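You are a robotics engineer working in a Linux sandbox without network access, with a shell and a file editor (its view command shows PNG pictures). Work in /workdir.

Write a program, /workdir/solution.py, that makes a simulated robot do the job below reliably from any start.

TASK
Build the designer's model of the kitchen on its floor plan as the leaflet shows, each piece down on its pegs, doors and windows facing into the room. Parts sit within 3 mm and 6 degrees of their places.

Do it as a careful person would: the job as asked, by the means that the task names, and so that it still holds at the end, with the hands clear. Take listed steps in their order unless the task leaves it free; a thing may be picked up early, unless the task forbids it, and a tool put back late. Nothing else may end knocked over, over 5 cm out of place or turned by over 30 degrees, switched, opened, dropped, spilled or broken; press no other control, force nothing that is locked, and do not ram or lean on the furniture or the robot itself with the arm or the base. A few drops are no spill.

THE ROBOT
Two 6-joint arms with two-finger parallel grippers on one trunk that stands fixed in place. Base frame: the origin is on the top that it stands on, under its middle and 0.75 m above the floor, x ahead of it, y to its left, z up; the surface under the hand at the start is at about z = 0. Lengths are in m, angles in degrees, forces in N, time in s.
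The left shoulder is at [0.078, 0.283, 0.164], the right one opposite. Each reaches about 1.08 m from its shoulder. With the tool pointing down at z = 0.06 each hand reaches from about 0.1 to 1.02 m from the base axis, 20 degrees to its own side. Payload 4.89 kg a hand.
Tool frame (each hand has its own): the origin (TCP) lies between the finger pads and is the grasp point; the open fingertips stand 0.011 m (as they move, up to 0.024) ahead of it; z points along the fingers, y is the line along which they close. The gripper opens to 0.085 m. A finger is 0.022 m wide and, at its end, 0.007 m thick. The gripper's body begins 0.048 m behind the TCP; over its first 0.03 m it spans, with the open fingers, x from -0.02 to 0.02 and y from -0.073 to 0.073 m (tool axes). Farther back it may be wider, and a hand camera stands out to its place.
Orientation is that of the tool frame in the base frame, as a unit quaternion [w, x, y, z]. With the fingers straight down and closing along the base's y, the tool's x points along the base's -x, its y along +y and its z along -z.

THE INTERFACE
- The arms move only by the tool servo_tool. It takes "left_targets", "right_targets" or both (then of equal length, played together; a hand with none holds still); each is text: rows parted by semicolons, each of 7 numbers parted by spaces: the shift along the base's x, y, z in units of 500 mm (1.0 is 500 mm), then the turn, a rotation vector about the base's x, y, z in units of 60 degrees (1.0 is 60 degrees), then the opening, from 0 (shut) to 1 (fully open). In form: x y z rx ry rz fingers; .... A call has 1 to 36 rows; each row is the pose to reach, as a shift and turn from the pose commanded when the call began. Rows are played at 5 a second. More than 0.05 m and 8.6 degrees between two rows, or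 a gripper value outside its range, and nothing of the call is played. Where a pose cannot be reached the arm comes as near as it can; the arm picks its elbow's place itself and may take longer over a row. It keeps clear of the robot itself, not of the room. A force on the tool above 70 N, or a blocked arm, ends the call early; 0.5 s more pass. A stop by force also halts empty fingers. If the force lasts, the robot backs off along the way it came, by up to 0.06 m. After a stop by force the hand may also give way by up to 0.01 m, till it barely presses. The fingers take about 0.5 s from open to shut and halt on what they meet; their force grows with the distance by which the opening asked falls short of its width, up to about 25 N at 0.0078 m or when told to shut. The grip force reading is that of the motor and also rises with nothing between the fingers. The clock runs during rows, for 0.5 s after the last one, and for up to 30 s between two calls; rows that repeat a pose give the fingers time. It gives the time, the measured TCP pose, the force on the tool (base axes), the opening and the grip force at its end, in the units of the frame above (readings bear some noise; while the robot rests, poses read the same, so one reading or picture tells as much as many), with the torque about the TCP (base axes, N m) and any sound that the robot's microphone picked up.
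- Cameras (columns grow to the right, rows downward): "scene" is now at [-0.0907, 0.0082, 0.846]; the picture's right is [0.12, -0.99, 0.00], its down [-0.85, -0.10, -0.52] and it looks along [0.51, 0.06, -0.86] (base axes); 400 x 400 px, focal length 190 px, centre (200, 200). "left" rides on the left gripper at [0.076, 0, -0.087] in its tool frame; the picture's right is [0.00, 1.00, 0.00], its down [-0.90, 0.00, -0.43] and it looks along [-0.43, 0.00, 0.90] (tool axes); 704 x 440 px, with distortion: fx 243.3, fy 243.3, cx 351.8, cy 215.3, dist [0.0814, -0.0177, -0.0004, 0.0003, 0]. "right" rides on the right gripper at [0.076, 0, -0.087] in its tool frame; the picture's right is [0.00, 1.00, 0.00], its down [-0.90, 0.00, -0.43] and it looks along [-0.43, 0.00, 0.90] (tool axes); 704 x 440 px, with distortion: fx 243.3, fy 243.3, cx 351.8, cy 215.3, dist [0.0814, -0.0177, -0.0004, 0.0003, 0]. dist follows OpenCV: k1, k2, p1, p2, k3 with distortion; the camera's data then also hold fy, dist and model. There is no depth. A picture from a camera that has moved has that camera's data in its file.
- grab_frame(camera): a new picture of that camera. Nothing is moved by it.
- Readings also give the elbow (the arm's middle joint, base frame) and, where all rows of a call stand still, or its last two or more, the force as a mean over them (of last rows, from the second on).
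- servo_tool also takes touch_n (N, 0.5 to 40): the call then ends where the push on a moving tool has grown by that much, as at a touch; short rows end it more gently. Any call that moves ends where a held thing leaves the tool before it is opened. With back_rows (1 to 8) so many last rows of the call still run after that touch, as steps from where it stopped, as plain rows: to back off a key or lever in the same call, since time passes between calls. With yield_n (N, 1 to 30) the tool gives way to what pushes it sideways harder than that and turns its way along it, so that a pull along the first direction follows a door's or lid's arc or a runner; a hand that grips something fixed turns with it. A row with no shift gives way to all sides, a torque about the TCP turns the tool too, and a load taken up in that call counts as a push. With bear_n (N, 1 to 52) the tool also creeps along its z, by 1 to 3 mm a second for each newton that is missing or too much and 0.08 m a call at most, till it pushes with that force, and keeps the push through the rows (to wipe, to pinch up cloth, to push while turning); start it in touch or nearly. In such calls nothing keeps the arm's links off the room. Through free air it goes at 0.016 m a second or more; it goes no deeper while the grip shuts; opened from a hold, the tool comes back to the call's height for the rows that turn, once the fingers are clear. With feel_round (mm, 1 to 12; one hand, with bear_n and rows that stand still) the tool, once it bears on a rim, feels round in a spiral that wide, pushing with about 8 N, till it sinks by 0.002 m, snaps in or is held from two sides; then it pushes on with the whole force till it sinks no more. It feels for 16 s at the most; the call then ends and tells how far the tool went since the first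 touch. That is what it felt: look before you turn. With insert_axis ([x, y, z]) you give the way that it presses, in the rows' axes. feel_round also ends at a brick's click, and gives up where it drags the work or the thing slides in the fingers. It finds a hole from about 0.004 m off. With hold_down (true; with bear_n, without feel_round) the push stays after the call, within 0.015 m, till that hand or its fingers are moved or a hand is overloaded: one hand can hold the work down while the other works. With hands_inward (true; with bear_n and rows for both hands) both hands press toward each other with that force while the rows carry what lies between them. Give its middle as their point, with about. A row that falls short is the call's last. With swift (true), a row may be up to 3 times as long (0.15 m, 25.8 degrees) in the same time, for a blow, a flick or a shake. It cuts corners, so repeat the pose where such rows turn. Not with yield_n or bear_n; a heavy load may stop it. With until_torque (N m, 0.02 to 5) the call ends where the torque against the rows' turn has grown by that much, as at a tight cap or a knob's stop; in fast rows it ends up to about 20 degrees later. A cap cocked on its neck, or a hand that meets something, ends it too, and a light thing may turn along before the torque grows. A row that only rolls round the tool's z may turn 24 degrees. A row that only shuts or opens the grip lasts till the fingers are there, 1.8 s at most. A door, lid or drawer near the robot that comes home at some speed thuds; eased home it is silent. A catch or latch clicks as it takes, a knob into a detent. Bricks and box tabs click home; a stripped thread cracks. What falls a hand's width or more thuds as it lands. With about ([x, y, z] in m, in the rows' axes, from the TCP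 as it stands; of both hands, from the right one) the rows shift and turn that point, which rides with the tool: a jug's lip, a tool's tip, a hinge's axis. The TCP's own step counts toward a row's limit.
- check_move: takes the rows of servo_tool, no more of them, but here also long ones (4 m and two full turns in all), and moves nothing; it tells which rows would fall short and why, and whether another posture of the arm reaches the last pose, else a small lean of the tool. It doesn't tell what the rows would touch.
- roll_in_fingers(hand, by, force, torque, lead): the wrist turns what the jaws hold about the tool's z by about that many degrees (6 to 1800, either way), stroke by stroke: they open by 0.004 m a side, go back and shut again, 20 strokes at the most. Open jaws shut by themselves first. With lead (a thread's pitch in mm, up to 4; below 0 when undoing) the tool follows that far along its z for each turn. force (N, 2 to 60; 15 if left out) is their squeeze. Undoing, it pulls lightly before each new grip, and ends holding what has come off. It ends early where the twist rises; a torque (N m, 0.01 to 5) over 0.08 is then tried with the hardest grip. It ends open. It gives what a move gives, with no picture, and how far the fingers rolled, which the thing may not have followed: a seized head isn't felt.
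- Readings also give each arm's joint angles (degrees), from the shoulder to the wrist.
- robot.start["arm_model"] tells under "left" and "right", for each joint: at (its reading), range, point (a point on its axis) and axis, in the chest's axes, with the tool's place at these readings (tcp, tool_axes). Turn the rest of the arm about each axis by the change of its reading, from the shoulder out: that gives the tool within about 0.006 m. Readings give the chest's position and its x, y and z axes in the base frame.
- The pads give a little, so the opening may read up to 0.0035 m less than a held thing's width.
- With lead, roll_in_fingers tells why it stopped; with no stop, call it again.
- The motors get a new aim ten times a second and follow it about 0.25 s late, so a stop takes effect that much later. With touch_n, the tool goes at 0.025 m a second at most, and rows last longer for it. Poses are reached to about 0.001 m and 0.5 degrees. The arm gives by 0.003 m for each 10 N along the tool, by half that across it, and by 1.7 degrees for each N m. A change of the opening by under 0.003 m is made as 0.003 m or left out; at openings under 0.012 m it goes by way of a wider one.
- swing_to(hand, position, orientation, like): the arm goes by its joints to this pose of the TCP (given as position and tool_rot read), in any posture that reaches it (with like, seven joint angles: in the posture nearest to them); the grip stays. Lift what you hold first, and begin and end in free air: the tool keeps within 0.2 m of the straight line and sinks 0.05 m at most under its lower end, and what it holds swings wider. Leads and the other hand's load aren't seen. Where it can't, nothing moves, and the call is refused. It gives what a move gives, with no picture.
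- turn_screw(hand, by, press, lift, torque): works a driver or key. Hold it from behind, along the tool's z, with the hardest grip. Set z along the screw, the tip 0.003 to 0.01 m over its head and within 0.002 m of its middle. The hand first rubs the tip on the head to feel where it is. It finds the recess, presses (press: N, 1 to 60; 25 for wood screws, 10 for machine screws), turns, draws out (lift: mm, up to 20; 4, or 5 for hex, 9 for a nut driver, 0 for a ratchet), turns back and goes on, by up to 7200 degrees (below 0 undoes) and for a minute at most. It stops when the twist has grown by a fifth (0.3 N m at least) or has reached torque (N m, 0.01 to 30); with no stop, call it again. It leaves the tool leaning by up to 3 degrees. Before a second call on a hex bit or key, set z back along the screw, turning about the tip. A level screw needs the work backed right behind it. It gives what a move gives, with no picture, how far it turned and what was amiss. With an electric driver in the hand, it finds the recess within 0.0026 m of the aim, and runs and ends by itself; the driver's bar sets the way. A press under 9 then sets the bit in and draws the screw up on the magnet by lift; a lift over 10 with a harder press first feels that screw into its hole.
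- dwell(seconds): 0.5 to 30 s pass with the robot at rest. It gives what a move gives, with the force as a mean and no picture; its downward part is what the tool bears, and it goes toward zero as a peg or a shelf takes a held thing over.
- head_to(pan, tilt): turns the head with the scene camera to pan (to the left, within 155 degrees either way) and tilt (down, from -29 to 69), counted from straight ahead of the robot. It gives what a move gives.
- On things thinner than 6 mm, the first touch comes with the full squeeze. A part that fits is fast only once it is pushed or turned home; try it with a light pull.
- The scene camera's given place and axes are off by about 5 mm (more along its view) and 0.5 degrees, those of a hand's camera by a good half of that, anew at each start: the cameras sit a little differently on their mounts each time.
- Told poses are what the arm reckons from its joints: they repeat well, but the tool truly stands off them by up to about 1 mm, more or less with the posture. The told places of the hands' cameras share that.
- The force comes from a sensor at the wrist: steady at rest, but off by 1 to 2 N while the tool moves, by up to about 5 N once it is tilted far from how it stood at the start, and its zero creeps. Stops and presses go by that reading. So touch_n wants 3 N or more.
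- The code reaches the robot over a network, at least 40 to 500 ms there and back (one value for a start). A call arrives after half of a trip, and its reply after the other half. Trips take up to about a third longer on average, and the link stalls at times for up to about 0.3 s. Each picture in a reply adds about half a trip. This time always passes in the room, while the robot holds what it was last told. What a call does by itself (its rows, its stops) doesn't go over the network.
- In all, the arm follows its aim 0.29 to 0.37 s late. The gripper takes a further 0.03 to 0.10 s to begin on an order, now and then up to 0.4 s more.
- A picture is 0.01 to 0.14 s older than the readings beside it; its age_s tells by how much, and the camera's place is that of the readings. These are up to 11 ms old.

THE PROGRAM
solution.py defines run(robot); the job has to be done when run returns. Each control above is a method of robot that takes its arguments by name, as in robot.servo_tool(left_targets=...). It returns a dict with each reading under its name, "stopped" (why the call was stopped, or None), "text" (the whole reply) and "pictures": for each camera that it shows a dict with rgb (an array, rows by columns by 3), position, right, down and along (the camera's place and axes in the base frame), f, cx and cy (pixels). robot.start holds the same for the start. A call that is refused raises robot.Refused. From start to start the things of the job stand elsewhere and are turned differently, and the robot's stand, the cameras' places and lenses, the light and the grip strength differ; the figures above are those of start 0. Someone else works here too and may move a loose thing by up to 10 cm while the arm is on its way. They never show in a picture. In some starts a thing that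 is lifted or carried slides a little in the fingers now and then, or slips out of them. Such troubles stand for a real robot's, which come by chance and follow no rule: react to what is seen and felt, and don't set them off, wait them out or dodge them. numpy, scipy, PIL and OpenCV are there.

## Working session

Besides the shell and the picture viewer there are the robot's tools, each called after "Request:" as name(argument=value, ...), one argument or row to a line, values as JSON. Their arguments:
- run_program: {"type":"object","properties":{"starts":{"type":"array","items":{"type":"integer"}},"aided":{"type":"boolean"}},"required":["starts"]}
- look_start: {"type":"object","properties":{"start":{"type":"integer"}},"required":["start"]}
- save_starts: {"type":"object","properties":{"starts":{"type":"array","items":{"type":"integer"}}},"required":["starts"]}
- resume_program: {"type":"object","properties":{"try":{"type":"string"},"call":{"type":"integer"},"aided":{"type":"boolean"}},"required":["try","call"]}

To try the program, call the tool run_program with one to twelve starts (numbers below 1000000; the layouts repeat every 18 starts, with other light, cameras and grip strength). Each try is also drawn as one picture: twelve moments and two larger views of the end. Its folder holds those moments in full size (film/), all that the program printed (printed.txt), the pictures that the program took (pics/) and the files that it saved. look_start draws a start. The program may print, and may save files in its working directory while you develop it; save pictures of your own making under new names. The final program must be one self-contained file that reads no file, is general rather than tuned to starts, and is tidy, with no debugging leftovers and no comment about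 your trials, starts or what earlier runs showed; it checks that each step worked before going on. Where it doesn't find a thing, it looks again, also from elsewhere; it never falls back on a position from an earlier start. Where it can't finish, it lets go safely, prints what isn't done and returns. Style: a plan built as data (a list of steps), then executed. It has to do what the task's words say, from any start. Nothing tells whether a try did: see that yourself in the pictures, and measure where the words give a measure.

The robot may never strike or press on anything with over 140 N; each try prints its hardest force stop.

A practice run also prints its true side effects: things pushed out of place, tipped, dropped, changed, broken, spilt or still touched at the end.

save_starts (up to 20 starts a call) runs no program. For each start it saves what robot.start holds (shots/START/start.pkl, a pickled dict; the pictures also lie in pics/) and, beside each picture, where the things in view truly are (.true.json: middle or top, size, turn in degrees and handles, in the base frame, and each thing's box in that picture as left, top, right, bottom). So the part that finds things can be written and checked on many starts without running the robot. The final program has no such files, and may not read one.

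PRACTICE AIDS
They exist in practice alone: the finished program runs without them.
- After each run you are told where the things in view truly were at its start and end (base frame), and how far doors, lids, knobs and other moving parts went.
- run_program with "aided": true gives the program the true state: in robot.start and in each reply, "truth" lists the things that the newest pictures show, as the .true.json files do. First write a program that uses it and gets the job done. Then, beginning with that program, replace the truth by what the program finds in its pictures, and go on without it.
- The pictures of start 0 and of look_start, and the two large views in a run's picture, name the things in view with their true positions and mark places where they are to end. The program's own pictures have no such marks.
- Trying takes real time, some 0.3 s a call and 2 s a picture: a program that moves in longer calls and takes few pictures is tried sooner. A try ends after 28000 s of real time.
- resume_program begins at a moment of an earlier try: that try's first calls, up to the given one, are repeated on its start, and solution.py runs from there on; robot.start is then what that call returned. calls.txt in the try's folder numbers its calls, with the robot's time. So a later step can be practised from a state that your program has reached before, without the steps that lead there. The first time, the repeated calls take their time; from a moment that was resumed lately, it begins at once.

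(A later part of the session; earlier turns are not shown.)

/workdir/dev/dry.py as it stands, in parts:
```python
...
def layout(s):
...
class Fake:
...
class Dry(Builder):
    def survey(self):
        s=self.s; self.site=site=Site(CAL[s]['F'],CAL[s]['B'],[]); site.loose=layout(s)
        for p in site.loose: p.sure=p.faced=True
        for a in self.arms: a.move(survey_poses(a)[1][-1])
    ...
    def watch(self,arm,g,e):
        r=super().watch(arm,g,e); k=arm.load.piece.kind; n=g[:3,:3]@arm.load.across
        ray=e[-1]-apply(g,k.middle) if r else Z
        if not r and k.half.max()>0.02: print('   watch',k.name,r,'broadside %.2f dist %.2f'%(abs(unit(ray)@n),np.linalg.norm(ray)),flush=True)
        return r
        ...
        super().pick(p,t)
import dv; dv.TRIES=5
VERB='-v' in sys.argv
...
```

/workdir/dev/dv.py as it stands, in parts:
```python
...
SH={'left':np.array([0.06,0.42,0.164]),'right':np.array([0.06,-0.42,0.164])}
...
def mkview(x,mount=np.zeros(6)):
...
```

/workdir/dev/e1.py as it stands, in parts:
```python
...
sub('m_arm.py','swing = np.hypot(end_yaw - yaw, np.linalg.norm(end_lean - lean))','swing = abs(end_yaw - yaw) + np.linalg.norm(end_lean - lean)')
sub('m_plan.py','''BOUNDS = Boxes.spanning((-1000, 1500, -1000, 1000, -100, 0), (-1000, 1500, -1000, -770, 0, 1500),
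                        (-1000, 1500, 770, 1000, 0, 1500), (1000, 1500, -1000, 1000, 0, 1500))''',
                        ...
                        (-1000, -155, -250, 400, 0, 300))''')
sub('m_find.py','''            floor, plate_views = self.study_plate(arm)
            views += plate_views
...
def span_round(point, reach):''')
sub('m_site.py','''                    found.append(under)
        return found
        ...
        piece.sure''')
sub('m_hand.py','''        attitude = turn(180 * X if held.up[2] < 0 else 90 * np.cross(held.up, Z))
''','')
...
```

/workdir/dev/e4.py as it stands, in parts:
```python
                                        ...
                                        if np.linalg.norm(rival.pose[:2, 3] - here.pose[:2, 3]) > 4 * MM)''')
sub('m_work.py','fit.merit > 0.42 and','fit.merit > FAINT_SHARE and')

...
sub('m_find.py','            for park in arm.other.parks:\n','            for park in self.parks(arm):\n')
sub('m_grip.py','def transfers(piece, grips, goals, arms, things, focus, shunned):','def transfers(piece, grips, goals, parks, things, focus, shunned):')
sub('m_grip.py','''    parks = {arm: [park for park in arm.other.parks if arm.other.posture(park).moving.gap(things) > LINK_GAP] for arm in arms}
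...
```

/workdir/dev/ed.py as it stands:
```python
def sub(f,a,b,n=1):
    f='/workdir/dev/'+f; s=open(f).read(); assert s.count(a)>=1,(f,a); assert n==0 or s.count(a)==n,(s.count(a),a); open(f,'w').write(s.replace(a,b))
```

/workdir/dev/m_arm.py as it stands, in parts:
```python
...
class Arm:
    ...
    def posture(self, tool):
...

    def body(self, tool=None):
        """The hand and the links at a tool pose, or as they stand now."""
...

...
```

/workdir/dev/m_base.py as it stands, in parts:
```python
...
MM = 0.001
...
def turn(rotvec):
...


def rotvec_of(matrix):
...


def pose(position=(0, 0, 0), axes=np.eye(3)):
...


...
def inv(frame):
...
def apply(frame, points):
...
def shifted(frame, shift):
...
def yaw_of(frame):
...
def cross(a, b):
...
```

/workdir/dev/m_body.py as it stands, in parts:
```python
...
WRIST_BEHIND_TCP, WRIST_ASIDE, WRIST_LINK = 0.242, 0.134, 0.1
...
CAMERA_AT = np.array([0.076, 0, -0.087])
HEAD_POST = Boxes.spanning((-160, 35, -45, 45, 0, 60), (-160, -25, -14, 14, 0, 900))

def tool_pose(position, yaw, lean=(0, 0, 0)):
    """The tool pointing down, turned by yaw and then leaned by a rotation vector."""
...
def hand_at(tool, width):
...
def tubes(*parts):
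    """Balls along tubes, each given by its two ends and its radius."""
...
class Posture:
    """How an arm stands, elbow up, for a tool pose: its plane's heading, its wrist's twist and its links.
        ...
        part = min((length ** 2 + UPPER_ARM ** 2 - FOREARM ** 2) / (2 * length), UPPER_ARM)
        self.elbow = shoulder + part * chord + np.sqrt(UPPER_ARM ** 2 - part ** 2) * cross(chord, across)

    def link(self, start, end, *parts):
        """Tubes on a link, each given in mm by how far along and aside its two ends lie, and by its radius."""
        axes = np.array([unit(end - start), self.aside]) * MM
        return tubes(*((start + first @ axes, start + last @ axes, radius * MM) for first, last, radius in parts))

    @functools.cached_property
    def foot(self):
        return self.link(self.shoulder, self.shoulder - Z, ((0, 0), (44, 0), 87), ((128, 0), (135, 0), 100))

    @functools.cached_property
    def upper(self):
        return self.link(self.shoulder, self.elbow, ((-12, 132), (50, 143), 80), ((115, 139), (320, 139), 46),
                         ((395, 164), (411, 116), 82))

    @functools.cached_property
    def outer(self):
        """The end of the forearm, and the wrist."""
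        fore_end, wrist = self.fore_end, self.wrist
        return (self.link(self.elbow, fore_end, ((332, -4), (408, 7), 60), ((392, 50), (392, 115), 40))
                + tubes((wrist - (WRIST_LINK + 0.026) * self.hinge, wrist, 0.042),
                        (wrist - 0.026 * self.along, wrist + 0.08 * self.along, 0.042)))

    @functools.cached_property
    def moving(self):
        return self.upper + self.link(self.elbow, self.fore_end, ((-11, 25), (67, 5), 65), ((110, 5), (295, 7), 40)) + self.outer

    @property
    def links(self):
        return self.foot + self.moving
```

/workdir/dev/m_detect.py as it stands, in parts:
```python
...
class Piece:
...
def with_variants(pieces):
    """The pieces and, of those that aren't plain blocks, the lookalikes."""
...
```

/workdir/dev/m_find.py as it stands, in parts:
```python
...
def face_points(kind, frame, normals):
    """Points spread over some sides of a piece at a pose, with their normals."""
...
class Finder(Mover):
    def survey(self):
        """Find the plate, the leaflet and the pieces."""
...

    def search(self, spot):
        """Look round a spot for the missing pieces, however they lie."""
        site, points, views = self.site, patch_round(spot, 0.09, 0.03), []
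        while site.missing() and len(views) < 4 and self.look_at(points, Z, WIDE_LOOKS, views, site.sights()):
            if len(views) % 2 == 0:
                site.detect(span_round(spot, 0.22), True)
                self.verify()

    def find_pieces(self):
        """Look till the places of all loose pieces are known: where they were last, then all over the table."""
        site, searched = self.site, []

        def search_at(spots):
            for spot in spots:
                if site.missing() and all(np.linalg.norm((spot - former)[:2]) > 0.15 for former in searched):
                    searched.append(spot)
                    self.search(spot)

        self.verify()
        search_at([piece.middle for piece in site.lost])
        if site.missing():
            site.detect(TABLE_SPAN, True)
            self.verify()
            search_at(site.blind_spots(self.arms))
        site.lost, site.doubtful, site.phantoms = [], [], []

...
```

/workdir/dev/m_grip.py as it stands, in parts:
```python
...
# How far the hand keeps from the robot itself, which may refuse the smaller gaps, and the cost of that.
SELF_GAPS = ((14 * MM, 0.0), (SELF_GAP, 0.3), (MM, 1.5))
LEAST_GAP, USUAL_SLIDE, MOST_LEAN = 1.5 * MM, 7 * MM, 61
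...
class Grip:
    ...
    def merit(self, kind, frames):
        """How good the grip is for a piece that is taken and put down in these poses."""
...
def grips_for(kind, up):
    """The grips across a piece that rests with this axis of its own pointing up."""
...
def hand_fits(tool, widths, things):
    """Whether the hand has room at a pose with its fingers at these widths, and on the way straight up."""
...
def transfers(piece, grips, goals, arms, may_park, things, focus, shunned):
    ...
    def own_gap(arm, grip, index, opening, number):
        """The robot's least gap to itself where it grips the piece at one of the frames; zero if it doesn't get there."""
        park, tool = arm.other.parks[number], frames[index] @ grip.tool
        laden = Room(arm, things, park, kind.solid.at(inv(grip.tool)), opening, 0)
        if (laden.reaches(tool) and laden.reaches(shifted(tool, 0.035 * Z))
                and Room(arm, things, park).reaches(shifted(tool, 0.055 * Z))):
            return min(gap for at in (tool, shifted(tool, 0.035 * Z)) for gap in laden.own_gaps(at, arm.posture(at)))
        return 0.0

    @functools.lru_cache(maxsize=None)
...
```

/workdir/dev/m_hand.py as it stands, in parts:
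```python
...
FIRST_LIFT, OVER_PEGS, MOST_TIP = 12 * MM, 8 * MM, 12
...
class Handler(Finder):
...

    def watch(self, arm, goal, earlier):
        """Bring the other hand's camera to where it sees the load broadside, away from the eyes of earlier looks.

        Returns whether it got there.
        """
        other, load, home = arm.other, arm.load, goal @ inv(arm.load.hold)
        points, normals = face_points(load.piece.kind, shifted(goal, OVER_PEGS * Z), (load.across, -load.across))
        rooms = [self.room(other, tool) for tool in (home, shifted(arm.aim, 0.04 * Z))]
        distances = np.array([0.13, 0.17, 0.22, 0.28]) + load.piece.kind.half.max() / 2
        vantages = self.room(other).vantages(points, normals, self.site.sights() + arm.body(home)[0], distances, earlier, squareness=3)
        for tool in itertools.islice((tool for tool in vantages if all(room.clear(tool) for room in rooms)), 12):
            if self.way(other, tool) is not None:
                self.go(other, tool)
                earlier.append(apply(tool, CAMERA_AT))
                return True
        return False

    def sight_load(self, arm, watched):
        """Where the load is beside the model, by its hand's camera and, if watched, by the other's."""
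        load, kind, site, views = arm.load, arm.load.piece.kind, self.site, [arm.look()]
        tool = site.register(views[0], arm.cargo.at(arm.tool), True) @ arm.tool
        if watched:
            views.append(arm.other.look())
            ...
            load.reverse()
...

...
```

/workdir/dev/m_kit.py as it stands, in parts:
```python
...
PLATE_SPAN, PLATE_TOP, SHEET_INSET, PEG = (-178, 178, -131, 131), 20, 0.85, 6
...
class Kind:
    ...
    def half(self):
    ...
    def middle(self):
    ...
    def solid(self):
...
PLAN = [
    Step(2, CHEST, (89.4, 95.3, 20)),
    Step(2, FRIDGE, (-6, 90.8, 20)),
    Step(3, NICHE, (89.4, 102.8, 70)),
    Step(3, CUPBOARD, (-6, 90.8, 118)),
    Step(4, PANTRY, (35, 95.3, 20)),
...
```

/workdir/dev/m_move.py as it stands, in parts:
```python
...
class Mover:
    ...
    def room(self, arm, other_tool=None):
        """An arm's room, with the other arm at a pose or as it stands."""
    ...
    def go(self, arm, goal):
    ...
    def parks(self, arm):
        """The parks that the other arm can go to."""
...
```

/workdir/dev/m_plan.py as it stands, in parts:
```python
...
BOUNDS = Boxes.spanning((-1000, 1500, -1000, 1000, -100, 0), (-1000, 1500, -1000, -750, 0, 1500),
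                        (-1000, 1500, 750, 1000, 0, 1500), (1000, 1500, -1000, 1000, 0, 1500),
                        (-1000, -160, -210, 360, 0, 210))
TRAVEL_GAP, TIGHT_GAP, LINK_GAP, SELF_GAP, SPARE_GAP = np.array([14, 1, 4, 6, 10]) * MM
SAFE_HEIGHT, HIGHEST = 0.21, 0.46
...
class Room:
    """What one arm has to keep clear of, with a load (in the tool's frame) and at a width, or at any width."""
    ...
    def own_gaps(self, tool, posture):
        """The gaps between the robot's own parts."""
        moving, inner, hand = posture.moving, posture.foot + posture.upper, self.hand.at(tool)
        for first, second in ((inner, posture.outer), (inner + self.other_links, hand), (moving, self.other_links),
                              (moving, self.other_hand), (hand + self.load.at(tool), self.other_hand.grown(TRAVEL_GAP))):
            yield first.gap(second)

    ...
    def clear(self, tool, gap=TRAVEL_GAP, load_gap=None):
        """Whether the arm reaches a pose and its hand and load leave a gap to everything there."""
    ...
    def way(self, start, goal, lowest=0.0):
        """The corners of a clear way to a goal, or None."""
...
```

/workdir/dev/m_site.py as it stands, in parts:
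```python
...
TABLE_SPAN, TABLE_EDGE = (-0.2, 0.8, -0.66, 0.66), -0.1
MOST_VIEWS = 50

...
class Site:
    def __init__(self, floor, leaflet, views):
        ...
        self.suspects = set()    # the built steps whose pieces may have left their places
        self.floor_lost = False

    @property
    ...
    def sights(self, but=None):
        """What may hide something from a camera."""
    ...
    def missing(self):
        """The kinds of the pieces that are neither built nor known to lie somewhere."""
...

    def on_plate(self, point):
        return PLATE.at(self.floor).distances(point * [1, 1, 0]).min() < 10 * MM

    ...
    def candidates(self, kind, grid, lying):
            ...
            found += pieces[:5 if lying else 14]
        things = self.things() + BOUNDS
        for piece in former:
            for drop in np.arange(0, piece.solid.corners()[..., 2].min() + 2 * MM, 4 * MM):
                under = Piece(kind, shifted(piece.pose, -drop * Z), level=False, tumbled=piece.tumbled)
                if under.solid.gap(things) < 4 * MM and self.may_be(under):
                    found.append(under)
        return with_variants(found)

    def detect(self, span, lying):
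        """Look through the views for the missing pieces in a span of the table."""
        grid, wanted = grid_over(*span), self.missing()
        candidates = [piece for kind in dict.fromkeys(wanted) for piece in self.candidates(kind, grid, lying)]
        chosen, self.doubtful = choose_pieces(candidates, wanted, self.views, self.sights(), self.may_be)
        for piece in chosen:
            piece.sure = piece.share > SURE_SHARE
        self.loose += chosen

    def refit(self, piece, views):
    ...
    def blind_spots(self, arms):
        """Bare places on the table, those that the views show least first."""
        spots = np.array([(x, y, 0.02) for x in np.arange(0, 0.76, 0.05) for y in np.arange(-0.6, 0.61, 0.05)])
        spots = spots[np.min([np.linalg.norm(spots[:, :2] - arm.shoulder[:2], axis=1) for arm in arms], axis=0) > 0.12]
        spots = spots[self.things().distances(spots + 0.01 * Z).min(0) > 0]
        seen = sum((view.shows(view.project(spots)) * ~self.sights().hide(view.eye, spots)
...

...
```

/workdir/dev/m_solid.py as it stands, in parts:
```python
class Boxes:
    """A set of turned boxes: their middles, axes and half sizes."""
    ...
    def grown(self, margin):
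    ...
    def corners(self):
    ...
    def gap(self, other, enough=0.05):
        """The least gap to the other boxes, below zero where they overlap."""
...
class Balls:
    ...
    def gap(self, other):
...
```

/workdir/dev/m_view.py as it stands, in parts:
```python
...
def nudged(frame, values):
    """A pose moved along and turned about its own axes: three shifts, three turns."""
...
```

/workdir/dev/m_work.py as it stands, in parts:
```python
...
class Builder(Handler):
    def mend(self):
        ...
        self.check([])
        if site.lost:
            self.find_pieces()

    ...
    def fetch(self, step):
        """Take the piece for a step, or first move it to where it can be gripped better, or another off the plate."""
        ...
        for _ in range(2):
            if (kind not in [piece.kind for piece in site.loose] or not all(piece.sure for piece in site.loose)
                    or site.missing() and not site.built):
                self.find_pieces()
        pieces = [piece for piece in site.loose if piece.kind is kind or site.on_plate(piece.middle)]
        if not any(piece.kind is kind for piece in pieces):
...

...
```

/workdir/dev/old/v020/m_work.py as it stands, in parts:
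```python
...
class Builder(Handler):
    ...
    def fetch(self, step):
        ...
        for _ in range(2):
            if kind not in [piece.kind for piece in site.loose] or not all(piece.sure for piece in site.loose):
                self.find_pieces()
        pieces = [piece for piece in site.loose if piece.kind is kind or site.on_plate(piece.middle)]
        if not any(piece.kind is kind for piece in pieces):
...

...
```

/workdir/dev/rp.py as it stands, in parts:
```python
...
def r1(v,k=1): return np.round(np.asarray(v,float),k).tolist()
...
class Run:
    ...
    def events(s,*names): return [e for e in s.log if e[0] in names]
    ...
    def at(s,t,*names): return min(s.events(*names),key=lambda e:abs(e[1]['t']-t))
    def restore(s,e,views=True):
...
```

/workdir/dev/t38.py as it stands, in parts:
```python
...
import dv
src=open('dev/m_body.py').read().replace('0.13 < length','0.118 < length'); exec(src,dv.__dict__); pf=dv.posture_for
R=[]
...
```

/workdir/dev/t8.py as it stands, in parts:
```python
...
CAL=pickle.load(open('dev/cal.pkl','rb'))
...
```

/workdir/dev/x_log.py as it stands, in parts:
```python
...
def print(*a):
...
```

View /workdir/o.png

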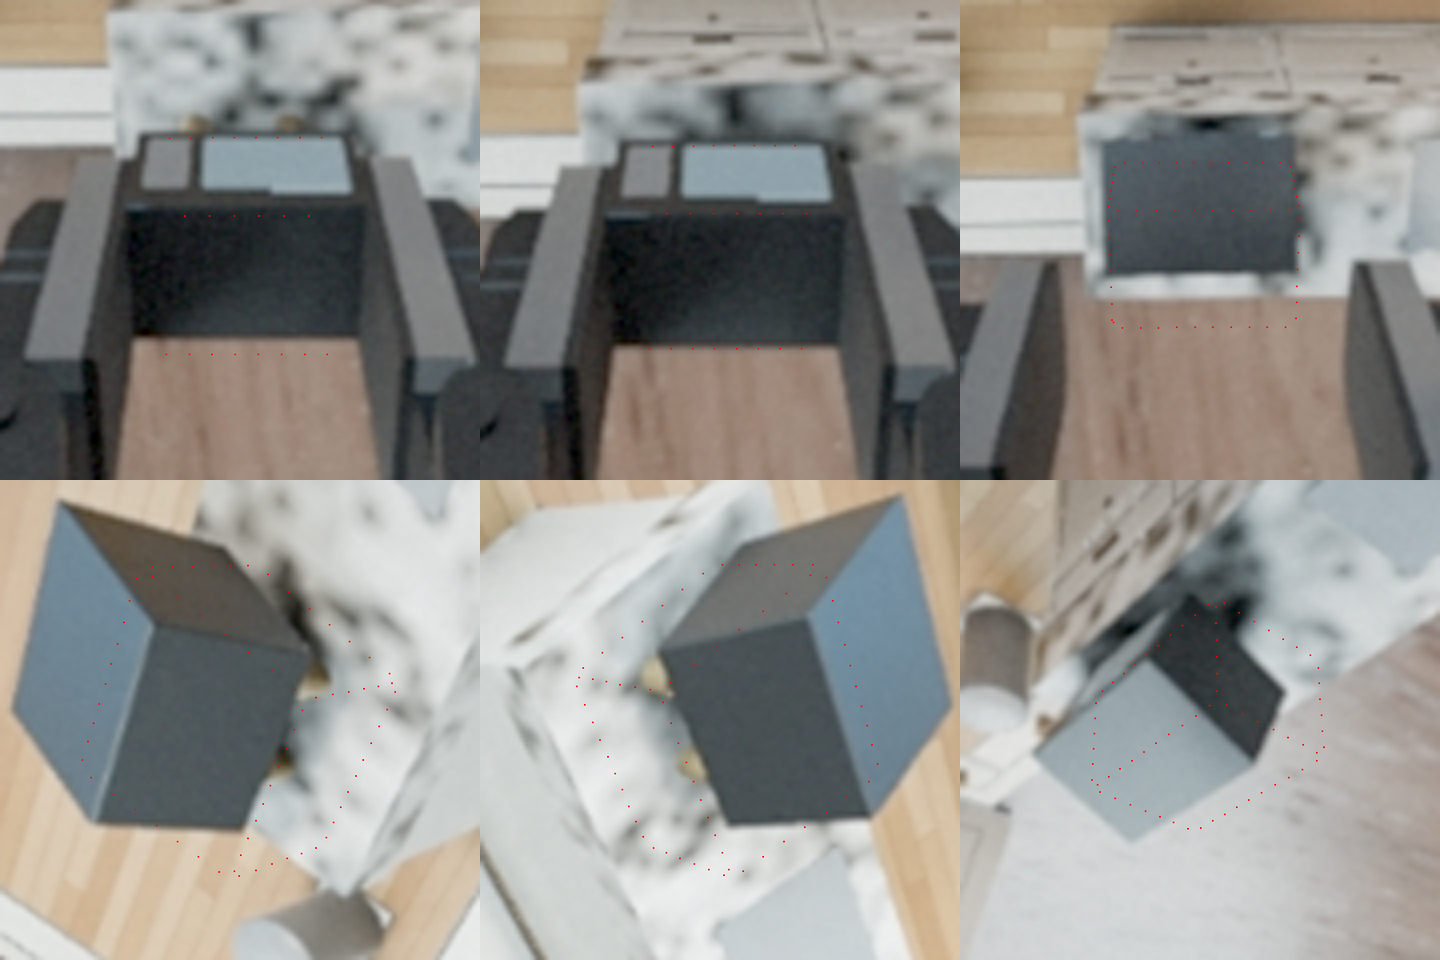

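```bash
cd /workdir && cat /tmp/a | sed 's/| 0.9[0-9] 0.9[0-9] \(m[0-9]*\) e0.[01] /\1 /g'; (cd dev; python - <<'E'
from ed import sub
s=open('m_hand.py').read()
i=s.index('    def watch('); j=s.index('    def sight_load')
s=s[:i]+'''    def watch(self, arm, goal, earlier):
        """Bring the other hand's camera to where it sees the load, best broadside, away from the eyes of earlier looks.

        Returns whether it got there.
        """
        other, load, home = arm.other, arm.load, goal @ inv(arm.load.hold)
        rooms = [self.room(other, tool) for tool in (home, shifted(arm.aim, 0.04 * Z))]
        distances = np.array([0.13, 0.17, 0.22, 0.28]) + load.piece.kind.half.max() / 2
        blockers = self.site.sights() + arm.body(home)[0]
        for normal, eyes in (load.across, earlier), (np.cross(load.across, Z), [*earlier, apply(home, CAMERA_AT)]):
            points, normals = face_points(load.piece.kind, shifted(goal, OVER_PEGS * Z), (normal, -normal))
            vantages = self.room(other).vantages(points, normals, blockers, distances, eyes, squareness=3)
            for tool in itertools.islice((tool for tool in vantages if all(room.clear(tool) for room in rooms)), 12):
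                if self.way(other, tool) is not None:
                    self.go(other, tool)
                    earlier.append(apply(tool, CAMERA_AT))
                    return True
        return False

'''+s[j:]
open('m_hand.py','w').write(s)
s=open('m_site.py').read()
i=s.index('        things = self.things() + BOUNDS\n        for piece in former:'); j=s.index('    def detect(')
s=s[:i]+'''        for piece in former:
            if np.linalg.norm(piece.middle[:2] - grid.mean((0, 1))) < 0.05:
                found += filter(self.may_be, self.perches(piece))
        return with_variants(found)

    def perches(self, piece):
        """How a piece may have come to rest right under its last pose: flat, or tilted by a peg."""
        kind, things = piece.kind, self.things() + BOUNDS
        tilts = np.degrees(np.arctan(PEG * MM / kind.half[[1, 0]]))[:, None] * [X, Y]
        for tilt, x, y in itertools.product((0 * X, *tilts, *-tilts), (0, -7 * MM, 7 * MM), (0, -7 * MM, 7 * MM)):
            frame = nudged(piece.pose @ pose(kind.middle), np.r_[x, y, 0, tilt]) @ pose(-kind.middle)
            drops = np.arange(-2 * MM, kind.solid.at(frame).corners()[..., 2].min() + 2 * MM, 4 * MM)
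            rests = (Piece(kind, shifted(frame, -drop * Z), level=False, tumbled=piece.tumbled) for drop in drops)
            yield from itertools.islice((rest for rest in rests if rest.solid.gap(things) < 2 * MM), 2)

'''+s[j:]
open('m_site.py','w').write(s)
E
); cat > dev/u11.py <<'E'
from rp import *
R=Run('027_start22')
for e in R.events('detect'):
    if 1650<e[1]['t']<1750 and e[2][0] is not None and e[2][0][0]>0:
        b=R.restore(e); s=b.site; t0=time.time(); print(len(list(s.perches(s.lost[0]))),time.time()-t0,len(s.views))
        s.detect(e[2][0],True); print(time.time()-t0,[(p.kind.name,round(p.share,2),r1(p.middle,3),r1(rotvec_of(inv(s.floor)@p.pose),0)) for p in s.loose[-1:]+s.doubtful[:4]])
E
python dev/u11.py
```

```text
90 0.030600309371948242 2
7.2733988761901855 [('microwave', np.float64(0.87), [0.362, 0.188, 0.083], [-1.0, 25.0, 1.0]), ('microwave', np.float64(0.87), [0.362, 0.188, 0.083], [-1.0, 25.0, 1.0]), ('microwave', np.float64(0.7), [0.366, 0.189, 0.085], [-0.0, 26.0, 2.0]), ('microwave', np.float64(0.63), [0.361, 0.046, 0.036], [67.0, 66.0, 71.0]), ('microwave', np.float64(0.61), [0.259, 0.223, 0.029], [4.0, 2.0, -180.0])]
90 0.06031346321105957 10
10.840298175811768 [('microwave', np.float64(0.91), [0.362, 0.188, 0.083], [-1.0, 23.0, 1.0]), ('microwave', np.float64(0.91), [0.362, 0.188, 0.083], [-1.0, 23.0, 1.0]), ('microwave', np.float64(0.52), [0.244, 0.038, 0.03], [-0.0, -1.0, 90.0]), ('microwave', np.float64(0.5), [0.366, 0.188, 0.083], [-1.0, 23.0, -0.0]), ('microwave', np.float64(0.5), [0.362, 0.19, 0.083], [-2.0, -6.0, 1.0])]
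```

```bash
cd /workdir && (cd dev; python - <<'E'
from ed import sub
sub('m_site.py','''    def on_plate(self, point):''','''    def wanted(self, needed):
        """The missing kinds that can't wait: the needed one, those that were lost, and those tall enough to be run into."""
        return [kind for kind in self.missing()
                if kind is needed or kind.size[2] > TALL or any(piece.kind is kind for piece in self.lost)]

    def on_plate(self, point):''')
sub('m_site.py','MOST_VIEWS = 50','MOST_VIEWS, TALL = 50, 60')
sub('m_site.py','''        """Bare places on the table, those that the views show least first."""
        spots = np.array([(x, y, 0.02) for x in np.arange(0, 0.76, 0.05) for y in np.arange(-0.6, 0.61, 0.05)])
''','''        """Bare places round the plate, those that the views show least first."""
        spots = np.array([(x, y + self.floor[1, 3], 0.015) for x in np.arange(-0.03, 0.71, 0.04) for y in np.arange(-0.52, 0.53, 0.04)])
''')
sub('m_find.py','''    def search(self, spot):''','''    def search(self, spot, needed):''')
sub('m_find.py','''        while site.missing() and len(views) < 4''','''        while site.wanted(needed) and len(views) < 4''')
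sub('m_find.py','''    def find_pieces(self):
        """Look till the places of all loose pieces are known: where they were last, then all over the table."""''','''    def find_pieces(self, needed=None):
        """Look for the wanted pieces: where they were last, then all over the table."""''')
sub('m_find.py','if site.missing() and all(np','if site.wanted(needed) and all(np')
sub('m_find.py','self.search(spot)','self.search(spot, needed)')
sub('m_work.py','''            if (kind not in [piece.kind for piece in site.loose] or not all(piece.sure for piece in site.loose)
                    or site.missing() and not site.built):
                self.find_pieces()
''','''            if kind not in [piece.kind for piece in site.loose] or not all(piece.sure for piece in site.loose):
                self.find_pieces(kind)
''')
sub('m_work.py','''        if site.lost:
            self.find_pieces()''','''        if site.lost or not site.searched:
            self.find_pieces()''')
sub('m_find.py','site.lost, site.doubtful, site.phantoms = [], [], []','site.lost, site.doubtful, site.phantoms, site.searched = [], [], [], True')
sub('m_site.py','self.floor_lost = False\n','self.floor_lost = self.searched = False\n')
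E
); cat > dev/u12.py <<'E'
from dry import *
for s,xy in (5,(0.355,-0.577)),(10,(0.3,-0.59)),(11,(-0.04,-0.299)):
    b=Builder(Fake()); site=Site(CAL[s]['F'],CAL[s]['B'],[mkview(x) for x in survey(s)]); site.loose=[p for p in layout(s) if np.linalg.norm(p.middle[:2]-xy)>0.02]
    done=[]
    for spot in site.blind_spots(b.arms):
        if all(np.linalg.norm((spot-f)[:2])>0.15 for f in done): done.append(spot)
    print(s,[k.name for k in site.missing()],len(done),[(d[:2].round(2).tolist(),round(np.linalg.norm(d[:2]-xy),2).item()) for d in done[:9]])
E
python dev/u12.py; cat /tmp/a| sed 's/| 0.9[0-9] 0.9[0-9] \(m[0-9]*\) e0.[01] /\1 /g'; pgrep -af u9
```

```text
5 ['pantry'] 25 [([-0.03, -0.53], 0.39), ([0.57, -0.17], 0.46), ([0.57, 0.03], 0.64), ([0.29, -0.57], 0.07), ([0.49, -0.49], 0.16), ([-0.03, -0.29], 0.48), ([-0.03, 0.31], 0.97), ([0.65, -0.37], 0.36), ([0.49, 0.27], 0.86)]
10 [] 26 [([-0.03, -0.54], 0.33), ([0.57, -0.02], 0.63), ([0.57, -0.18], 0.49), ([0.57, 0.14], 0.78), ([0.29, -0.58], 0.02), ([0.33, 0.42], 1.01), ([-0.03, 0.3], 0.95), ([-0.03, -0.3], 0.44), ([0.45, -0.5], 0.18)]
11 ['crown molding'] 25 [([-0.03, -0.51], 0.21), ([0.61, 0.09], 0.76), ([0.17, -0.31], 0.21), ([0.45, 0.05], 0.6), ([0.45, -0.11], 0.52), ([0.61, -0.23], 0.65), ([0.33, -0.59], 0.47), ([0.29, 0.45], 0.82), ([0.61, -0.07], 0.69)]
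57 [kworker/u9:0]
3899 timeout 900 python dev/u9.py 0
```

```bash
cd /workdir && (cd dev; python - <<'E'
from ed import sub
sub('m_site.py','self.things().distances(spots + 0.01 * Z).min(0) > 0]','self.things().distances(spots * [1, 1, 0]).min(0) > 0.015]')
E
); python dev/u12.py; sleep 400; cat /tmp/a| sed 's/| 0.9[0-9] 0.9[0-9] \(m[0-9]*\) e0.[01] /\1 /g'
```

```text
5 ['pantry'] 24 [([-0.03, -0.53], 0.39), ([-0.03, -0.29], 0.48), ([-0.03, 0.31], 0.97), ([0.21, -0.53], 0.15), ([0.37, 0.47], 1.05), ([0.69, -0.41], 0.37), ([0.69, 0.19], 0.84), ([0.69, -0.57], 0.34), ([0.53, -0.57], 0.18)]
10 [] 24 [([-0.03, -0.54], 0.33), ([0.25, -0.58], 0.05), ([0.41, -0.58], 0.11), ([-0.03, 0.3], 0.95), ([-0.03, -0.3], 0.44), ([0.33, 0.46], 1.05), ([0.69, 0.18], 0.86), ([0.69, -0.54], 0.39), ([0.57, 0.3], 0.93)]
11 ['crown molding'] 23 [([-0.03, -0.51], 0.21), ([0.65, 0.01], 0.76), ([-0.03, 0.29], 0.59), ([0.69, -0.15], 0.74), ([-0.03, -0.31], 0.02), ([0.17, -0.55], 0.33), ([0.69, 0.21], 0.89), ([0.69, -0.31], 0.73), ([0.69, -0.55], 0.77)]
0 m5 m11 m17 m7 m8 m6 m7 m10 | 17.3s
2 m14 m9 m16 m13 m16 m12 m10 m10 | 15.9s
```

```bash
cd /workdir && pkill -f dev/u9.py; sed -i 's/if not r and k.half.max()>0.02:/if not r:/; s/^        for p in site.loose: p.sure=p.faced=True/        site.searched=True\n&/' dev/dry.py; export OMP_NUM_THREADS=1 OPENBLAS_NUM_THREADS=1; python dev/dry.py 10 5 14 4 0 2 6 8 12 > /tmp/a 2>&1 & python dev/dry.py 11 13 16 1 3 7 9 15 17 >/tmp/b 2>&1; wait; cat /tmp/a /tmp/b
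```

```text
Still running in the background as job /tmp/bash_jobs.1000/3e7ea1e2cf2a (pid 3986).
```

```bash
sleep 500; cat /tmp/a /tmp/b
```

```text
layout 10
   beadboard niche right w18 o34 contact [-2.  0. 18.] sh 0.10 lean 33 33 merit 0.54 park [0] shun 0
   set down beadboard niche [ 0.55 -0.5   0.  ]
   beadboard niche right w18 o34 contact [-2.  0. 18.] sh 0.10 lean 33 33 merit 0.54 park [0] shun 0
   knee wall right w20 o30 contact [-0.  0. 54.] sh 0.64 lean 0 0 merit 0.36 park [0] shun 0
   set down knee wall [ 0.38 -0.32  0.  ]
  cpu 121 robot 1214
layout 5
   crown molding left w33 o49 contact [-53.   0.   9.] sh 0.68 lean 33 33 merit -0.93 park [0] shun 0
   set down crown molding [ 0.35 -0.32  0.  ]
  cpu 143 robot 1162
layout 14
   beadboard niche right w18 o34 contact [-15.   0.  16.] sh 0.05 lean 22 22 merit 0.42 park [0] shun 0
   set down beadboard niche [ 0.6  -0.32  0.  ]
   set down pantry [ 0.33 -0.3   0.  ]
   island top right w55 o71 contact [  0. -20.   6.] sh 0.04 lean 0 0 merit 0.39 park [3] shun 0
   set down island top [0.28 0.33 0.  ]
  cpu 156 robot 1283
layout 4
   drawer chest right w33 o49 contact [ 2.  0. 39.] sh 0.10 lean 33 33 merit 0.54 park [0] shun 0
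   set down drawer chest [ 0.4  -0.17  0.  ]
Trouble: the island top can't be taken.
Trouble: the island top can't be taken.
Trouble: the island top can't be taken.
Trouble: the island top can't be taken.
Trouble: the island top can't be taken.
  FAILED the troubles can't be mended
  cpu 548 robot 732
layout 0
   crown molding left w33 o49 contact [12.  0.  8.] sh 0.19 lean 12 12 merit 0.44 park [3] shun 0
   set down crown molding [ 0.3  -0.32  0.  ]
Trouble: the island top can't be taken.
Trouble: the island top can't be taken.
Trouble: the island top can't be taken.
Trouble: the island top can't be taken.
Trouble: the island top can't be taken.
  FAILED the troubles can't be mended
  cpu 537 robot 696
layout 2
   pantry left w33 o49 contact [-7.  0. 68.] sh 0.28 lean 33 57 merit -0.09 park [0] shun 0
   set down pantry [0.35 0.28 0.  ]
   island top right w55 o71 contact [  0. -30.   6.] sh 0.04 lean 0 0 merit 0.10 park [3] shun 0
   set down island top [0.33 0.35 0.  ]
  cpu 154 robot 1250
layout 6
layout 11
   drawer chest right w33 o49 contact [ 2.  0. 39.] sh 0.10 lean 33 33 merit 0.54 park [0] shun 0
   set down drawer chest [ 0.53 -0.35  0.  ]
   pantry right w27 o43 contact [  0. -13. 104.] sh 0.03 lean 33 33 merit 0.26 park [0] shun 0
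   set down pantry [ 0.33 -0.42  0.  ]
Trouble: the crown molding can't be taken.
Trouble: the crown molding can't be taken.
Trouble: the crown molding can't be taken.
Trouble: the crown molding can't be taken.
Trouble: the crown molding can't be taken.
  FAILED the troubles can't be mended
  cpu 967 robot 440
layout 13
   crown molding left w33 o49 contact [62.  0.  8.] sh 0.19 lean 12 12 merit -0.24 park [3] shun 0
   set down crown molding [ 0.3  -0.35  0.  ]
   microwave right w20 o36 contact [ 0. -3. 12.] sh 0.26 lean 22 22 merit 0.52 park [0] shun 0
   set down microwave [ 0.35 -0.32  0.  ]
  cpu 194 robot 1268
layout 16
```

```bash
cd /workdir && kill -- -$(cat /tmp/bash_jobs.1000/3e7ea1e2cf2a/pid); cat > dev/u13.py <<'E'
from rp import *
for name in sorted(glob.glob('/workdir/runs/0[12]*/log.pkl')):
    name=name.split('/')[3]
    try: R=Run(name)
    except Exception as ex: continue
    b=Builder(R)
    for e in R.events('lifted'):
        side=e[2][0]; x=e[1]['arms'][side]
        if not x['load']: continue
        a=[q for q in b.arms if q.side==side][0]; T=shifted(x['aim'],-0.012*Z); p=a.posture(T); h=hand_at(T,x['load']['grip']['width']+0.006)
        o=a.other.posture(e[1]['arms'][a.other.side]['aim'])
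        g=dict(foot_outer=p.foot.gap(p.outer),up_outer=p.upper.gap(p.outer),foot_hand=p.foot.gap(h),up_hand=p.upper.gap(h),ofoot_hand=o.foot.gap(h),omov_hand=o.moving.gap(h),links=p.moving.gap(o.links))
        if min(g.values())<0.01: print(name,x['load']['name'],side,r1(T[:3,3],2),{k:round(v*1000) for k,v in g.items() if v<0.012},'slack',round(p.slack,3),'ohead',round(o.heading))
E
python dev/u13.py
```

```text
017_start1 crown molding right [0.15, -0.31, 0.03] {'up_outer': 7, 'foot_hand': 7} slack 0.046 ohead 21
017_start11 drawer chest right [0.19, -0.32, 0.05] {'foot_outer': 10, 'up_outer': 6} slack 0.044 ohead 21
017_start12 crown molding right [0.2, -0.28, 0.03] {'up_hand': 5} slack 0.08 ohead 21
018_start1 crown molding right [0.15, -0.31, 0.03] {'foot_outer': 12, 'up_outer': 7, 'foot_hand': 7} slack 0.045 ohead 21
018_start1 crown molding right [0.28, -0.2, 0.13] {'up_outer': 5} slack 0.052 ohead 21
018_start1 crown molding right [0.28, -0.2, 0.13] {'up_outer': 3} slack 0.05 ohead 21
018_start12 microwave right [0.2, -0.38, 0.03] {'up_outer': 8, 'foot_hand': 3} slack 0.048 ohead 21
018_start12 microwave right [0.28, -0.28, 0.03] {'up_outer': 4} slack 0.048 ohead 21
018_start3 crown molding right [0.13, -0.23, 0.03] {'up_hand': 6} slack 0.047 ohead 21
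018_start3 island top left [0.18, 0.31, 0.03] {'up_outer': 6} slack 0.047 ohead -21
018_start3 island top left [0.28, 0.32, 0.02] {'up_outer': 5} slack 0.05 ohead -21
018_start3 island top left [0.27, 0.32, 0.02] {'up_outer': 5} slack 0.05 ohead -21
018_start3 island top left [0.27, 0.32, 0.02] {'up_outer': 5} slack 0.049 ohead -21
018_start3 island top left [0.27, 0.32, 0.02] {'up_outer': 4} slack 0.049 ohead -21
018_start6 crown molding right [0.12, -0.26, 0.03] {'up_hand': 0} slack 0.094 ohead 21
018_start6 island base right [0.27, -0.28, 0.03] {'up_outer': 9} slack 0.053 ohead 21
018_start6 island top left [0.23, 0.32, 0.02] {'up_hand': 7} slack 0.078 ohead -21
019_start4 drawer chest right [0.14, -0.24, 0.05] {'up_outer': 5} slack 0.047 ohead 21
019_start8 hutch wall left [0.21, 0.55, 0.14] {'up_hand': 10} slack 0.067 ohead -21
020_start10 pantry right [0.19, -0.31, 0.12] {'up_hand': 4} slack 0.108 ohead 21
020_start10 knee wall right [0.28, -0.32, 0.05] {'up_outer': 8} slack 0.049 ohead 21
020_start11 drawer chest right [0.19, -0.32, 0.05] {'foot_outer': 11, 'up_outer': 6} slack 0.044 ohead 21
020_start11 pedal bin right [0.08, -0.28, 0.03] {'foot_hand': 9} slack 0.051 ohead 21
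020_start11 microwave left [0.25, -0.42, 0.03] {'links': 2} slack 0.063 ohead -21
020_start2 island top left [0.3, 0.32, 0.02] {'up_outer': 6} slack 0.051 ohead -21
020_start22 drawer chest right [0.14, -0.24, 0.05] {'up_outer': 6} slack 0.047 ohead 21
020_start5 drawer chest right [0.17, -0.29, 0.04] {'foot_outer': 7, 'up_outer': 6, 'up_hand': 10} slack 0.041 ohead 21
020_start5 island top left [0.25, 0.23, 0.02] {'up_outer': 9} slack 0.054 ohead -21
020_start5 microwave right [0.28, -0.28, 0.03] {'up_outer': 4} slack 0.048 ohead 21
```

```bash
cd /workdir && (cd dev; python - <<'E'
from ed import sub
s=open('m_body.py').read()
i=s.index('    @functools.cached_property\n    def outer(self):'); j=s.index('    @property\n    def links')
s=s[:i]+'''    @functools.cached_property
    def fore(self):
        return self.link(self.elbow, self.fore_end, ((-11, 25), (67, 5), 65), ((110, 5), (295, 7), 40),
                         ((332, -4), (408, 7), 60))

    @functools.cached_property
    def outer(self):
        """The three links of the wrist."""
        fore_end, wrist = self.fore_end, self.wrist
        return tubes((fore_end + 0.05 * self.aside, fore_end + 0.115 * self.aside, 0.04),
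                     (wrist - (WRIST_LINK + 0.026) * self.hinge, wrist, 0.041),
                     (wrist - 0.026 * self.along, wrist + 0.08 * self.along, 0.041))

    @functools.cached_property
    def moving(self):
        return self.upper + self.fore + self.outer

'''+s[j:]
open('m_body.py','w').write(s)
sub('m_plan.py','''        for first, second in ((inner, posture.outer), (inner + self.other_links, hand), (moving, self.other_links),
                              (moving, self.other_hand), (hand + self.load.at(tool), self.other_hand.grown(TRAVEL_GAP))):
''','''        for first, second in ((inner, posture.outer), (posture.foot, posture.fore), (inner + self.other_links, hand),
                              (moving, self.other_links), (moving, self.other_hand),
                              (hand + self.load.at(tool), self.other_hand.grown(TRAVEL_GAP))):
''')
E
); sed -i 's/foot_outer=p.foot.gap(p.outer)/foot_outer=p.foot.gap(p.outer),foot_fore=p.foot.gap(p.fore)/; s/<0.01:/<0.01 or "027" in name and "top" in x["load"]["name"]:/' dev/u13.py; python dev/u13.py; grep "PICK island top" runs/027*/trace.txt; grep "PICK crown" runs/020_start11/trace.txt
```

```text
017_start1 crown molding right [0.15, -0.31, 0.03] {'up_outer': 8, 'foot_hand': 7} slack 0.046 ohead 21
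017_start11 drawer chest right [0.19, -0.32, 0.05] {'foot_fore': 10, 'up_outer': 7} slack 0.044 ohead 21
017_start12 crown molding right [0.2, -0.28, 0.03] {'up_hand': 5} slack 0.08 ohead 21
018_start1 crown molding right [0.15, -0.31, 0.03] {'foot_fore': 12, 'up_outer': 8, 'foot_hand': 7} slack 0.045 ohead 21
018_start1 crown molding right [0.28, -0.2, 0.13] {'up_outer': 6} slack 0.052 ohead 21
018_start1 crown molding right [0.28, -0.2, 0.13] {'up_outer': 4} slack 0.05 ohead 21
018_start12 microwave right [0.2, -0.38, 0.03] {'up_outer': 9, 'foot_hand': 3} slack 0.048 ohead 21
018_start12 microwave right [0.28, -0.28, 0.03] {'up_outer': 5} slack 0.048 ohead 21
018_start3 crown molding right [0.13, -0.23, 0.03] {'up_hand': 6} slack 0.047 ohead 21
018_start3 island top left [0.18, 0.31, 0.03] {'up_outer': 7} slack 0.047 ohead -21
018_start3 island top left [0.28, 0.32, 0.02] {'up_outer': 6} slack 0.05 ohead -21
018_start3 island top left [0.27, 0.32, 0.02] {'up_outer': 6} slack 0.05 ohead -21
018_start3 island top left [0.27, 0.32, 0.02] {'up_outer': 6} slack 0.049 ohead -21
018_start3 island top left [0.27, 0.32, 0.02] {'up_outer': 5} slack 0.049 ohead -21
018_start6 crown molding right [0.12, -0.26, 0.03] {'up_hand': 0} slack 0.094 ohead 21
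018_start6 island top left [0.23, 0.32, 0.02] {'up_hand': 7} slack 0.078 ohead -21
019_start4 drawer chest right [0.14, -0.24, 0.05] {'up_outer': 6} slack 0.047 ohead 21
019_start8 hutch wall left [0.21, 0.55, 0.14] {'up_hand': 10} slack 0.067 ohead -21
020_start10 pantry right [0.19, -0.31, 0.12] {'up_hand': 4} slack 0.108 ohead 21
020_start10 knee wall right [0.28, -0.32, 0.05] {'up_outer': 9} slack 0.049 ohead 21
020_start11 drawer chest right [0.19, -0.32, 0.05] {'foot_fore': 11, 'up_outer': 7} slack 0.044 ohead 21
020_start11 pedal bin right [0.08, -0.28, 0.03] {'foot_hand': 9} slack 0.051 ohead 21
020_start11 microwave left [0.25, -0.42, 0.03] {'links': 3} slack 0.063 ohead -21
020_start2 island top left [0.3, 0.32, 0.02] {'up_outer': 7} slack 0.051 ohead -21
020_start22 drawer chest right [0.14, -0.24, 0.05] {'up_outer': 7} slack 0.047 ohead 21
020_start5 drawer chest right [0.17, -0.29, 0.04] {'foot_fore': 7, 'up_outer': 7, 'up_hand': 10} slack 0.041 ohead 21
020_start5 island top left [0.25, 0.23, 0.02] {'up_outer': 10} slack 0.054 ohead -21
020_start5 microwave right [0.28, -0.28, 0.03] {'up_outer': 5} slack 0.048 ohead 21
027_start18 island top right [0.2, 0.34, 0.02] {} slack 0.201 ohead -12
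027_start19 island top right [0.24, 0.34, 0.02] {} slack 0.136 ohead 2
027_start21 island top left [0.18, 0.29, 0.03] {} slack 0.061 ohead -21
027_start21 island top right [0.28, 0.32, 0.02] {} slack 0.146 ohead 21
027_start22 island top right [0.23, 0.41, 0.02] {} slack 0.023 ohead 2
027_start22 island top left [0.14, 0.28, 0.02] {} slack 0.06 ohead -21
027_start22 island top right [0.28, 0.35, 0.02] {} slack 0.122 ohead 21
runs/027_start18/trace.txt: 1166 PICK island top right [0.19,0.34,0.0] w55 o71 contact [0.0,-2.0,7.0] lean 12 merit 0.57
runs/027_start19/trace.txt: 1087 PICK island top right [0.24,0.34,0.0] w55 o71 contact [0.0,0.0,6.0] lean 0 merit 0.96
runs/027_start21/trace.txt: 1388 PICK island top left [0.19,0.35,0.0] w55 o71 contact [0.0,57.0,7.0] lean 33 merit -1.38
runs/027_start21/trace.txt: 1489 PICK island top right [0.27,0.32,0.0] w55 o71 contact [0.0,0.0,6.0] lean 0 merit 0.96
runs/027_start22/trace.txt: 1186 PICK island top right [0.19,0.36,0.0] w55 o71 contact [0.0,-57.0,8.0] lean 12 merit -0.43
runs/027_start22/trace.txt: 1269 PICK island top left [0.18,0.33,0.0] w55 o65 contact [0.0,53.0,7.0] lean 45 merit -1.93
runs/027_start22/trace.txt: 1360 PICK island top right [0.28,0.35,0.0] w55 o71 contact [0.0,0.0,6.0] lean 0 merit 0.96grep: runs/020_start11/trace.txt: No such file or directory
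```

```bash
cd /workdir && cat > dev/u14.py <<'E'
from rp import *
for h,el in (68.6,18),(71.6,31):
    p=Posture(SH['right'],tool_pose((0.4,0,0.2),0)); d=turn(h*Z); p.aside=d@Y; p.elbow=p.shoulder+0.425*d@turn(-el*Y)@X
    u=p.upper; g=HEAD_POST.distances(u.middles)-u.radii; k=g[1].argmin(); print(g.min(1),u.middles[k],u.radii[k], np.linalg.norm(u.middles[k,:2]-[-0.13,0])-u.radii[k])
for name in '027_start18','027_start19','027_start22':
    R=Run(name); b=Builder(R)
    for e in R.events('lifted'):
        x=e[1]['arms']['right']
        if x['load'] and 'top' in x['load']['name']:
            T=shifted(x['aim'],-0.012*Z); p=b.arms[0].posture(T); print(name,round(p.heading,1),np.degrees(np.arcsin((p.elbow[2]-0.164)/0.425)).round(),(HEAD_POST.distances(p.moving.middles)-p.moving.radii).min(1).round(3))
E
python dev/u14.py
```

```text
[ 0.1442562  -0.01262087] [ 0.04437913 -0.01039296  0.28606171] 0.082 0.09268856595586115
[ 0.21904101 -0.0329992 ] [ 0.01125713 -0.04696209  0.36744004] 0.082 0.06685904008472536
027_start18 67.5 47.0 [0.212 0.018]
027_start19 66.6 40.0 [0.234 0.002]
027_start22 68.5 22.0 [ 0.168 -0.015]
027_start22 64.6 39.0 [0.229 0.007]
```

```bash
cd /workdir && (cd dev; python - <<'E'
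from ed import sub
sub('m_body.py','(-160, -25, -14, 14, 0, 900)','(-160, -44, -14, 14, 0, 900)')
sub('m_plan.py','np.array([14, 1, 4, 6, 10])','np.array([14, 1, 4, 3, 10])')
sub('m_grip.py','((14 * MM, 0.0), (SELF_GAP, 0.3), (MM, 1.5))','((9 * MM, 0.0), (SELF_GAP, 0.3), (-3 * MM, 1.5))')
sub('m_grip.py',"at one of the frames; zero if it doesn't get there.","at one of the frames, if it gets there.")
sub('m_grip.py','kind.solid.at(inv(grip.tool)), opening, 0)','kind.solid.at(inv(grip.tool)), opening, SELF_GAPS[-1][0])')
sub('m_grip.py','        return 0.0\n','        return -np.inf\n')
E
); export OMP_NUM_THREADS=1 OPENBLAS_NUM_THREADS=1; sed -i 's/dv.TRIES=5/dv.TRIES=4/' dev/dry.py; timeout 570 python dev/dry.py 0 4 > /tmp/a 2>&1 & cat > dev/u15.py <<'E'
from dry import *
s=int(sys.argv[1]); name=sys.argv[2]
b=Dry(Fake()); b.s=s; b.survey(); site=b.site
step=[st for st in PLAN if st.kind.name==name][0]
site.built=tuple(PLAN[:PLAN.index(step)])
for st in site.built: site.loose.remove([p for p in site.loose if p.kind is st.kind][0])
p=[p for p in site.loose if p.kind is step.kind][0]; things=site.things(p); print(p.middle,yaw_of(p.pose))
for a in b.arms:
  C=collections.Counter(); best=[]
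  for g in grips_for(p.kind,tuple(Z)):
    T=p.pose@g.tool; q=a.posture(T); m=g.merit(p.kind,(p.pose,p.pose))
    if m<-2.5: C['merit']+=1; continue
    if q.slack<0.01: C['slack']+=1; continue
    if abs(q.twist)>170: C['twist']+=1; continue
    if not hand_fits(T,(g.width,g.width+0.006),things+BOUNDS): C['fit']+=1; continue
    r=Room(a,things,a.other.parks[int(sys.argv[3])],Boxes(),g.width+0.006); G=np.array([[*r.own_gaps(t,a.posture(t)),a.posture(t).moving.gap(r.things),a.posture(t).slack] for t in (T,shifted(T,0.035*Z))]).min(0)
    r=Room(a,things,a.other.parks[int(sys.argv[3])]); t=shifted(T,0.055*Z); G2=np.array(list(r.own_gaps(t,a.posture(t))))
    best.append((round(min(G.min(),G2.min()-0.006)*1000),round(m,2),round(q.heading),(np.minimum(G,0.099)*1000).round().tolist(),(np.minimum(G2,0.099)*1000).round().tolist()))
  print(a.side,C,len(best))
  for x in sorted(best,reverse=True)[:6]: print(x)
t0=time.time()
try: b.fetch(step)
except Trouble as e: print(e)
print(time.time()-t0)
E
timeout 560 python dev/u15.py 11 "crown molding" 0; wait; cat /tmp/a
```

```text
[-0.04  -0.299  0.006] -22.0
right Counter({'slack': 1112, 'fit': 181}) 405
(18, np.float64(-0.0), 110, [18.0, 23.0, 37.0, 99.0, 99.0, 50.0, 20.0, 56.0], [62.0, 63.0, 24.0, 99.0, 99.0, 50.0])
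(18, np.float64(-0.0), 110, [18.0, 23.0, 29.0, 99.0, 99.0, 50.0, 20.0, 56.0], [62.0, 63.0, 24.0, 99.0, 99.0, 50.0])
(18, np.float64(-0.22), 110, [19.0, 24.0, 36.0, 99.0, 99.0, 50.0, 21.0, 57.0], [63.0, 64.0, 24.0, 99.0, 99.0, 50.0])
(18, np.float64(-0.22), 110, [19.0, 24.0, 29.0, 99.0, 99.0, 50.0, 21.0, 57.0], [63.0, 64.0, 24.0, 99.0, 99.0, 50.0])
(18, np.float64(-0.62), 111, [24.0, 29.0, 42.0, 99.0, 99.0, 50.0, 18.0, 63.0], [67.0, 68.0, 28.0, 99.0, 99.0, 50.0])
(18, np.float64(-0.62), 111, [24.0, 29.0, 33.0, 99.0, 99.0, 50.0, 18.0, 63.0], [67.0, 68.0, 28.0, 99.0, 99.0, 50.0])
left Counter({'fit': 206}) 1492
(3, np.float64(-0.24), -96, [99.0, 99.0, 85.0, 13.0, 99.0, 50.0, 6.0, 99.0], [99.0, 99.0, 81.0, 9.0, 99.0, 50.0])
(3, np.float64(-0.24), -96, [99.0, 99.0, 51.0, 13.0, 99.0, 50.0, 6.0, 99.0], [99.0, 99.0, 47.0, 9.0, 99.0, 50.0])
(3, np.float64(-0.4), -96, [99.0, 99.0, 85.0, 13.0, 99.0, 50.0, 6.0, 99.0], [99.0, 99.0, 81.0, 9.0, 99.0, 50.0])
(3, np.float64(-0.4), -96, [99.0, 99.0, 51.0, 13.0, 99.0, 50.0, 6.0, 99.0], [99.0, 99.0, 47.0, 9.0, 99.0, 50.0])
(3, np.float64(-0.53), -96, [99.0, 99.0, 85.0, 14.0, 99.0, 50.0, 6.0, 99.0], [99.0, 99.0, 81.0, 9.0, 99.0, 50.0])
(3, np.float64(-0.53), -96, [99.0, 99.0, 50.0, 14.0, 99.0, 50.0, 6.0, 99.0], [99.0, 99.0, 47.0, 9.0, 99.0, 50.0])
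the crown molding can't be taken
185.0990114212036
layout 0
Trouble: the island top can't be taken.
Trouble: the island top can't be taken.
Trouble: the island top can't be taken.
Trouble: the island top can't be taken.
  FAILED the troubles can't be mended
  cpu 436 robot 667
layout 4
```

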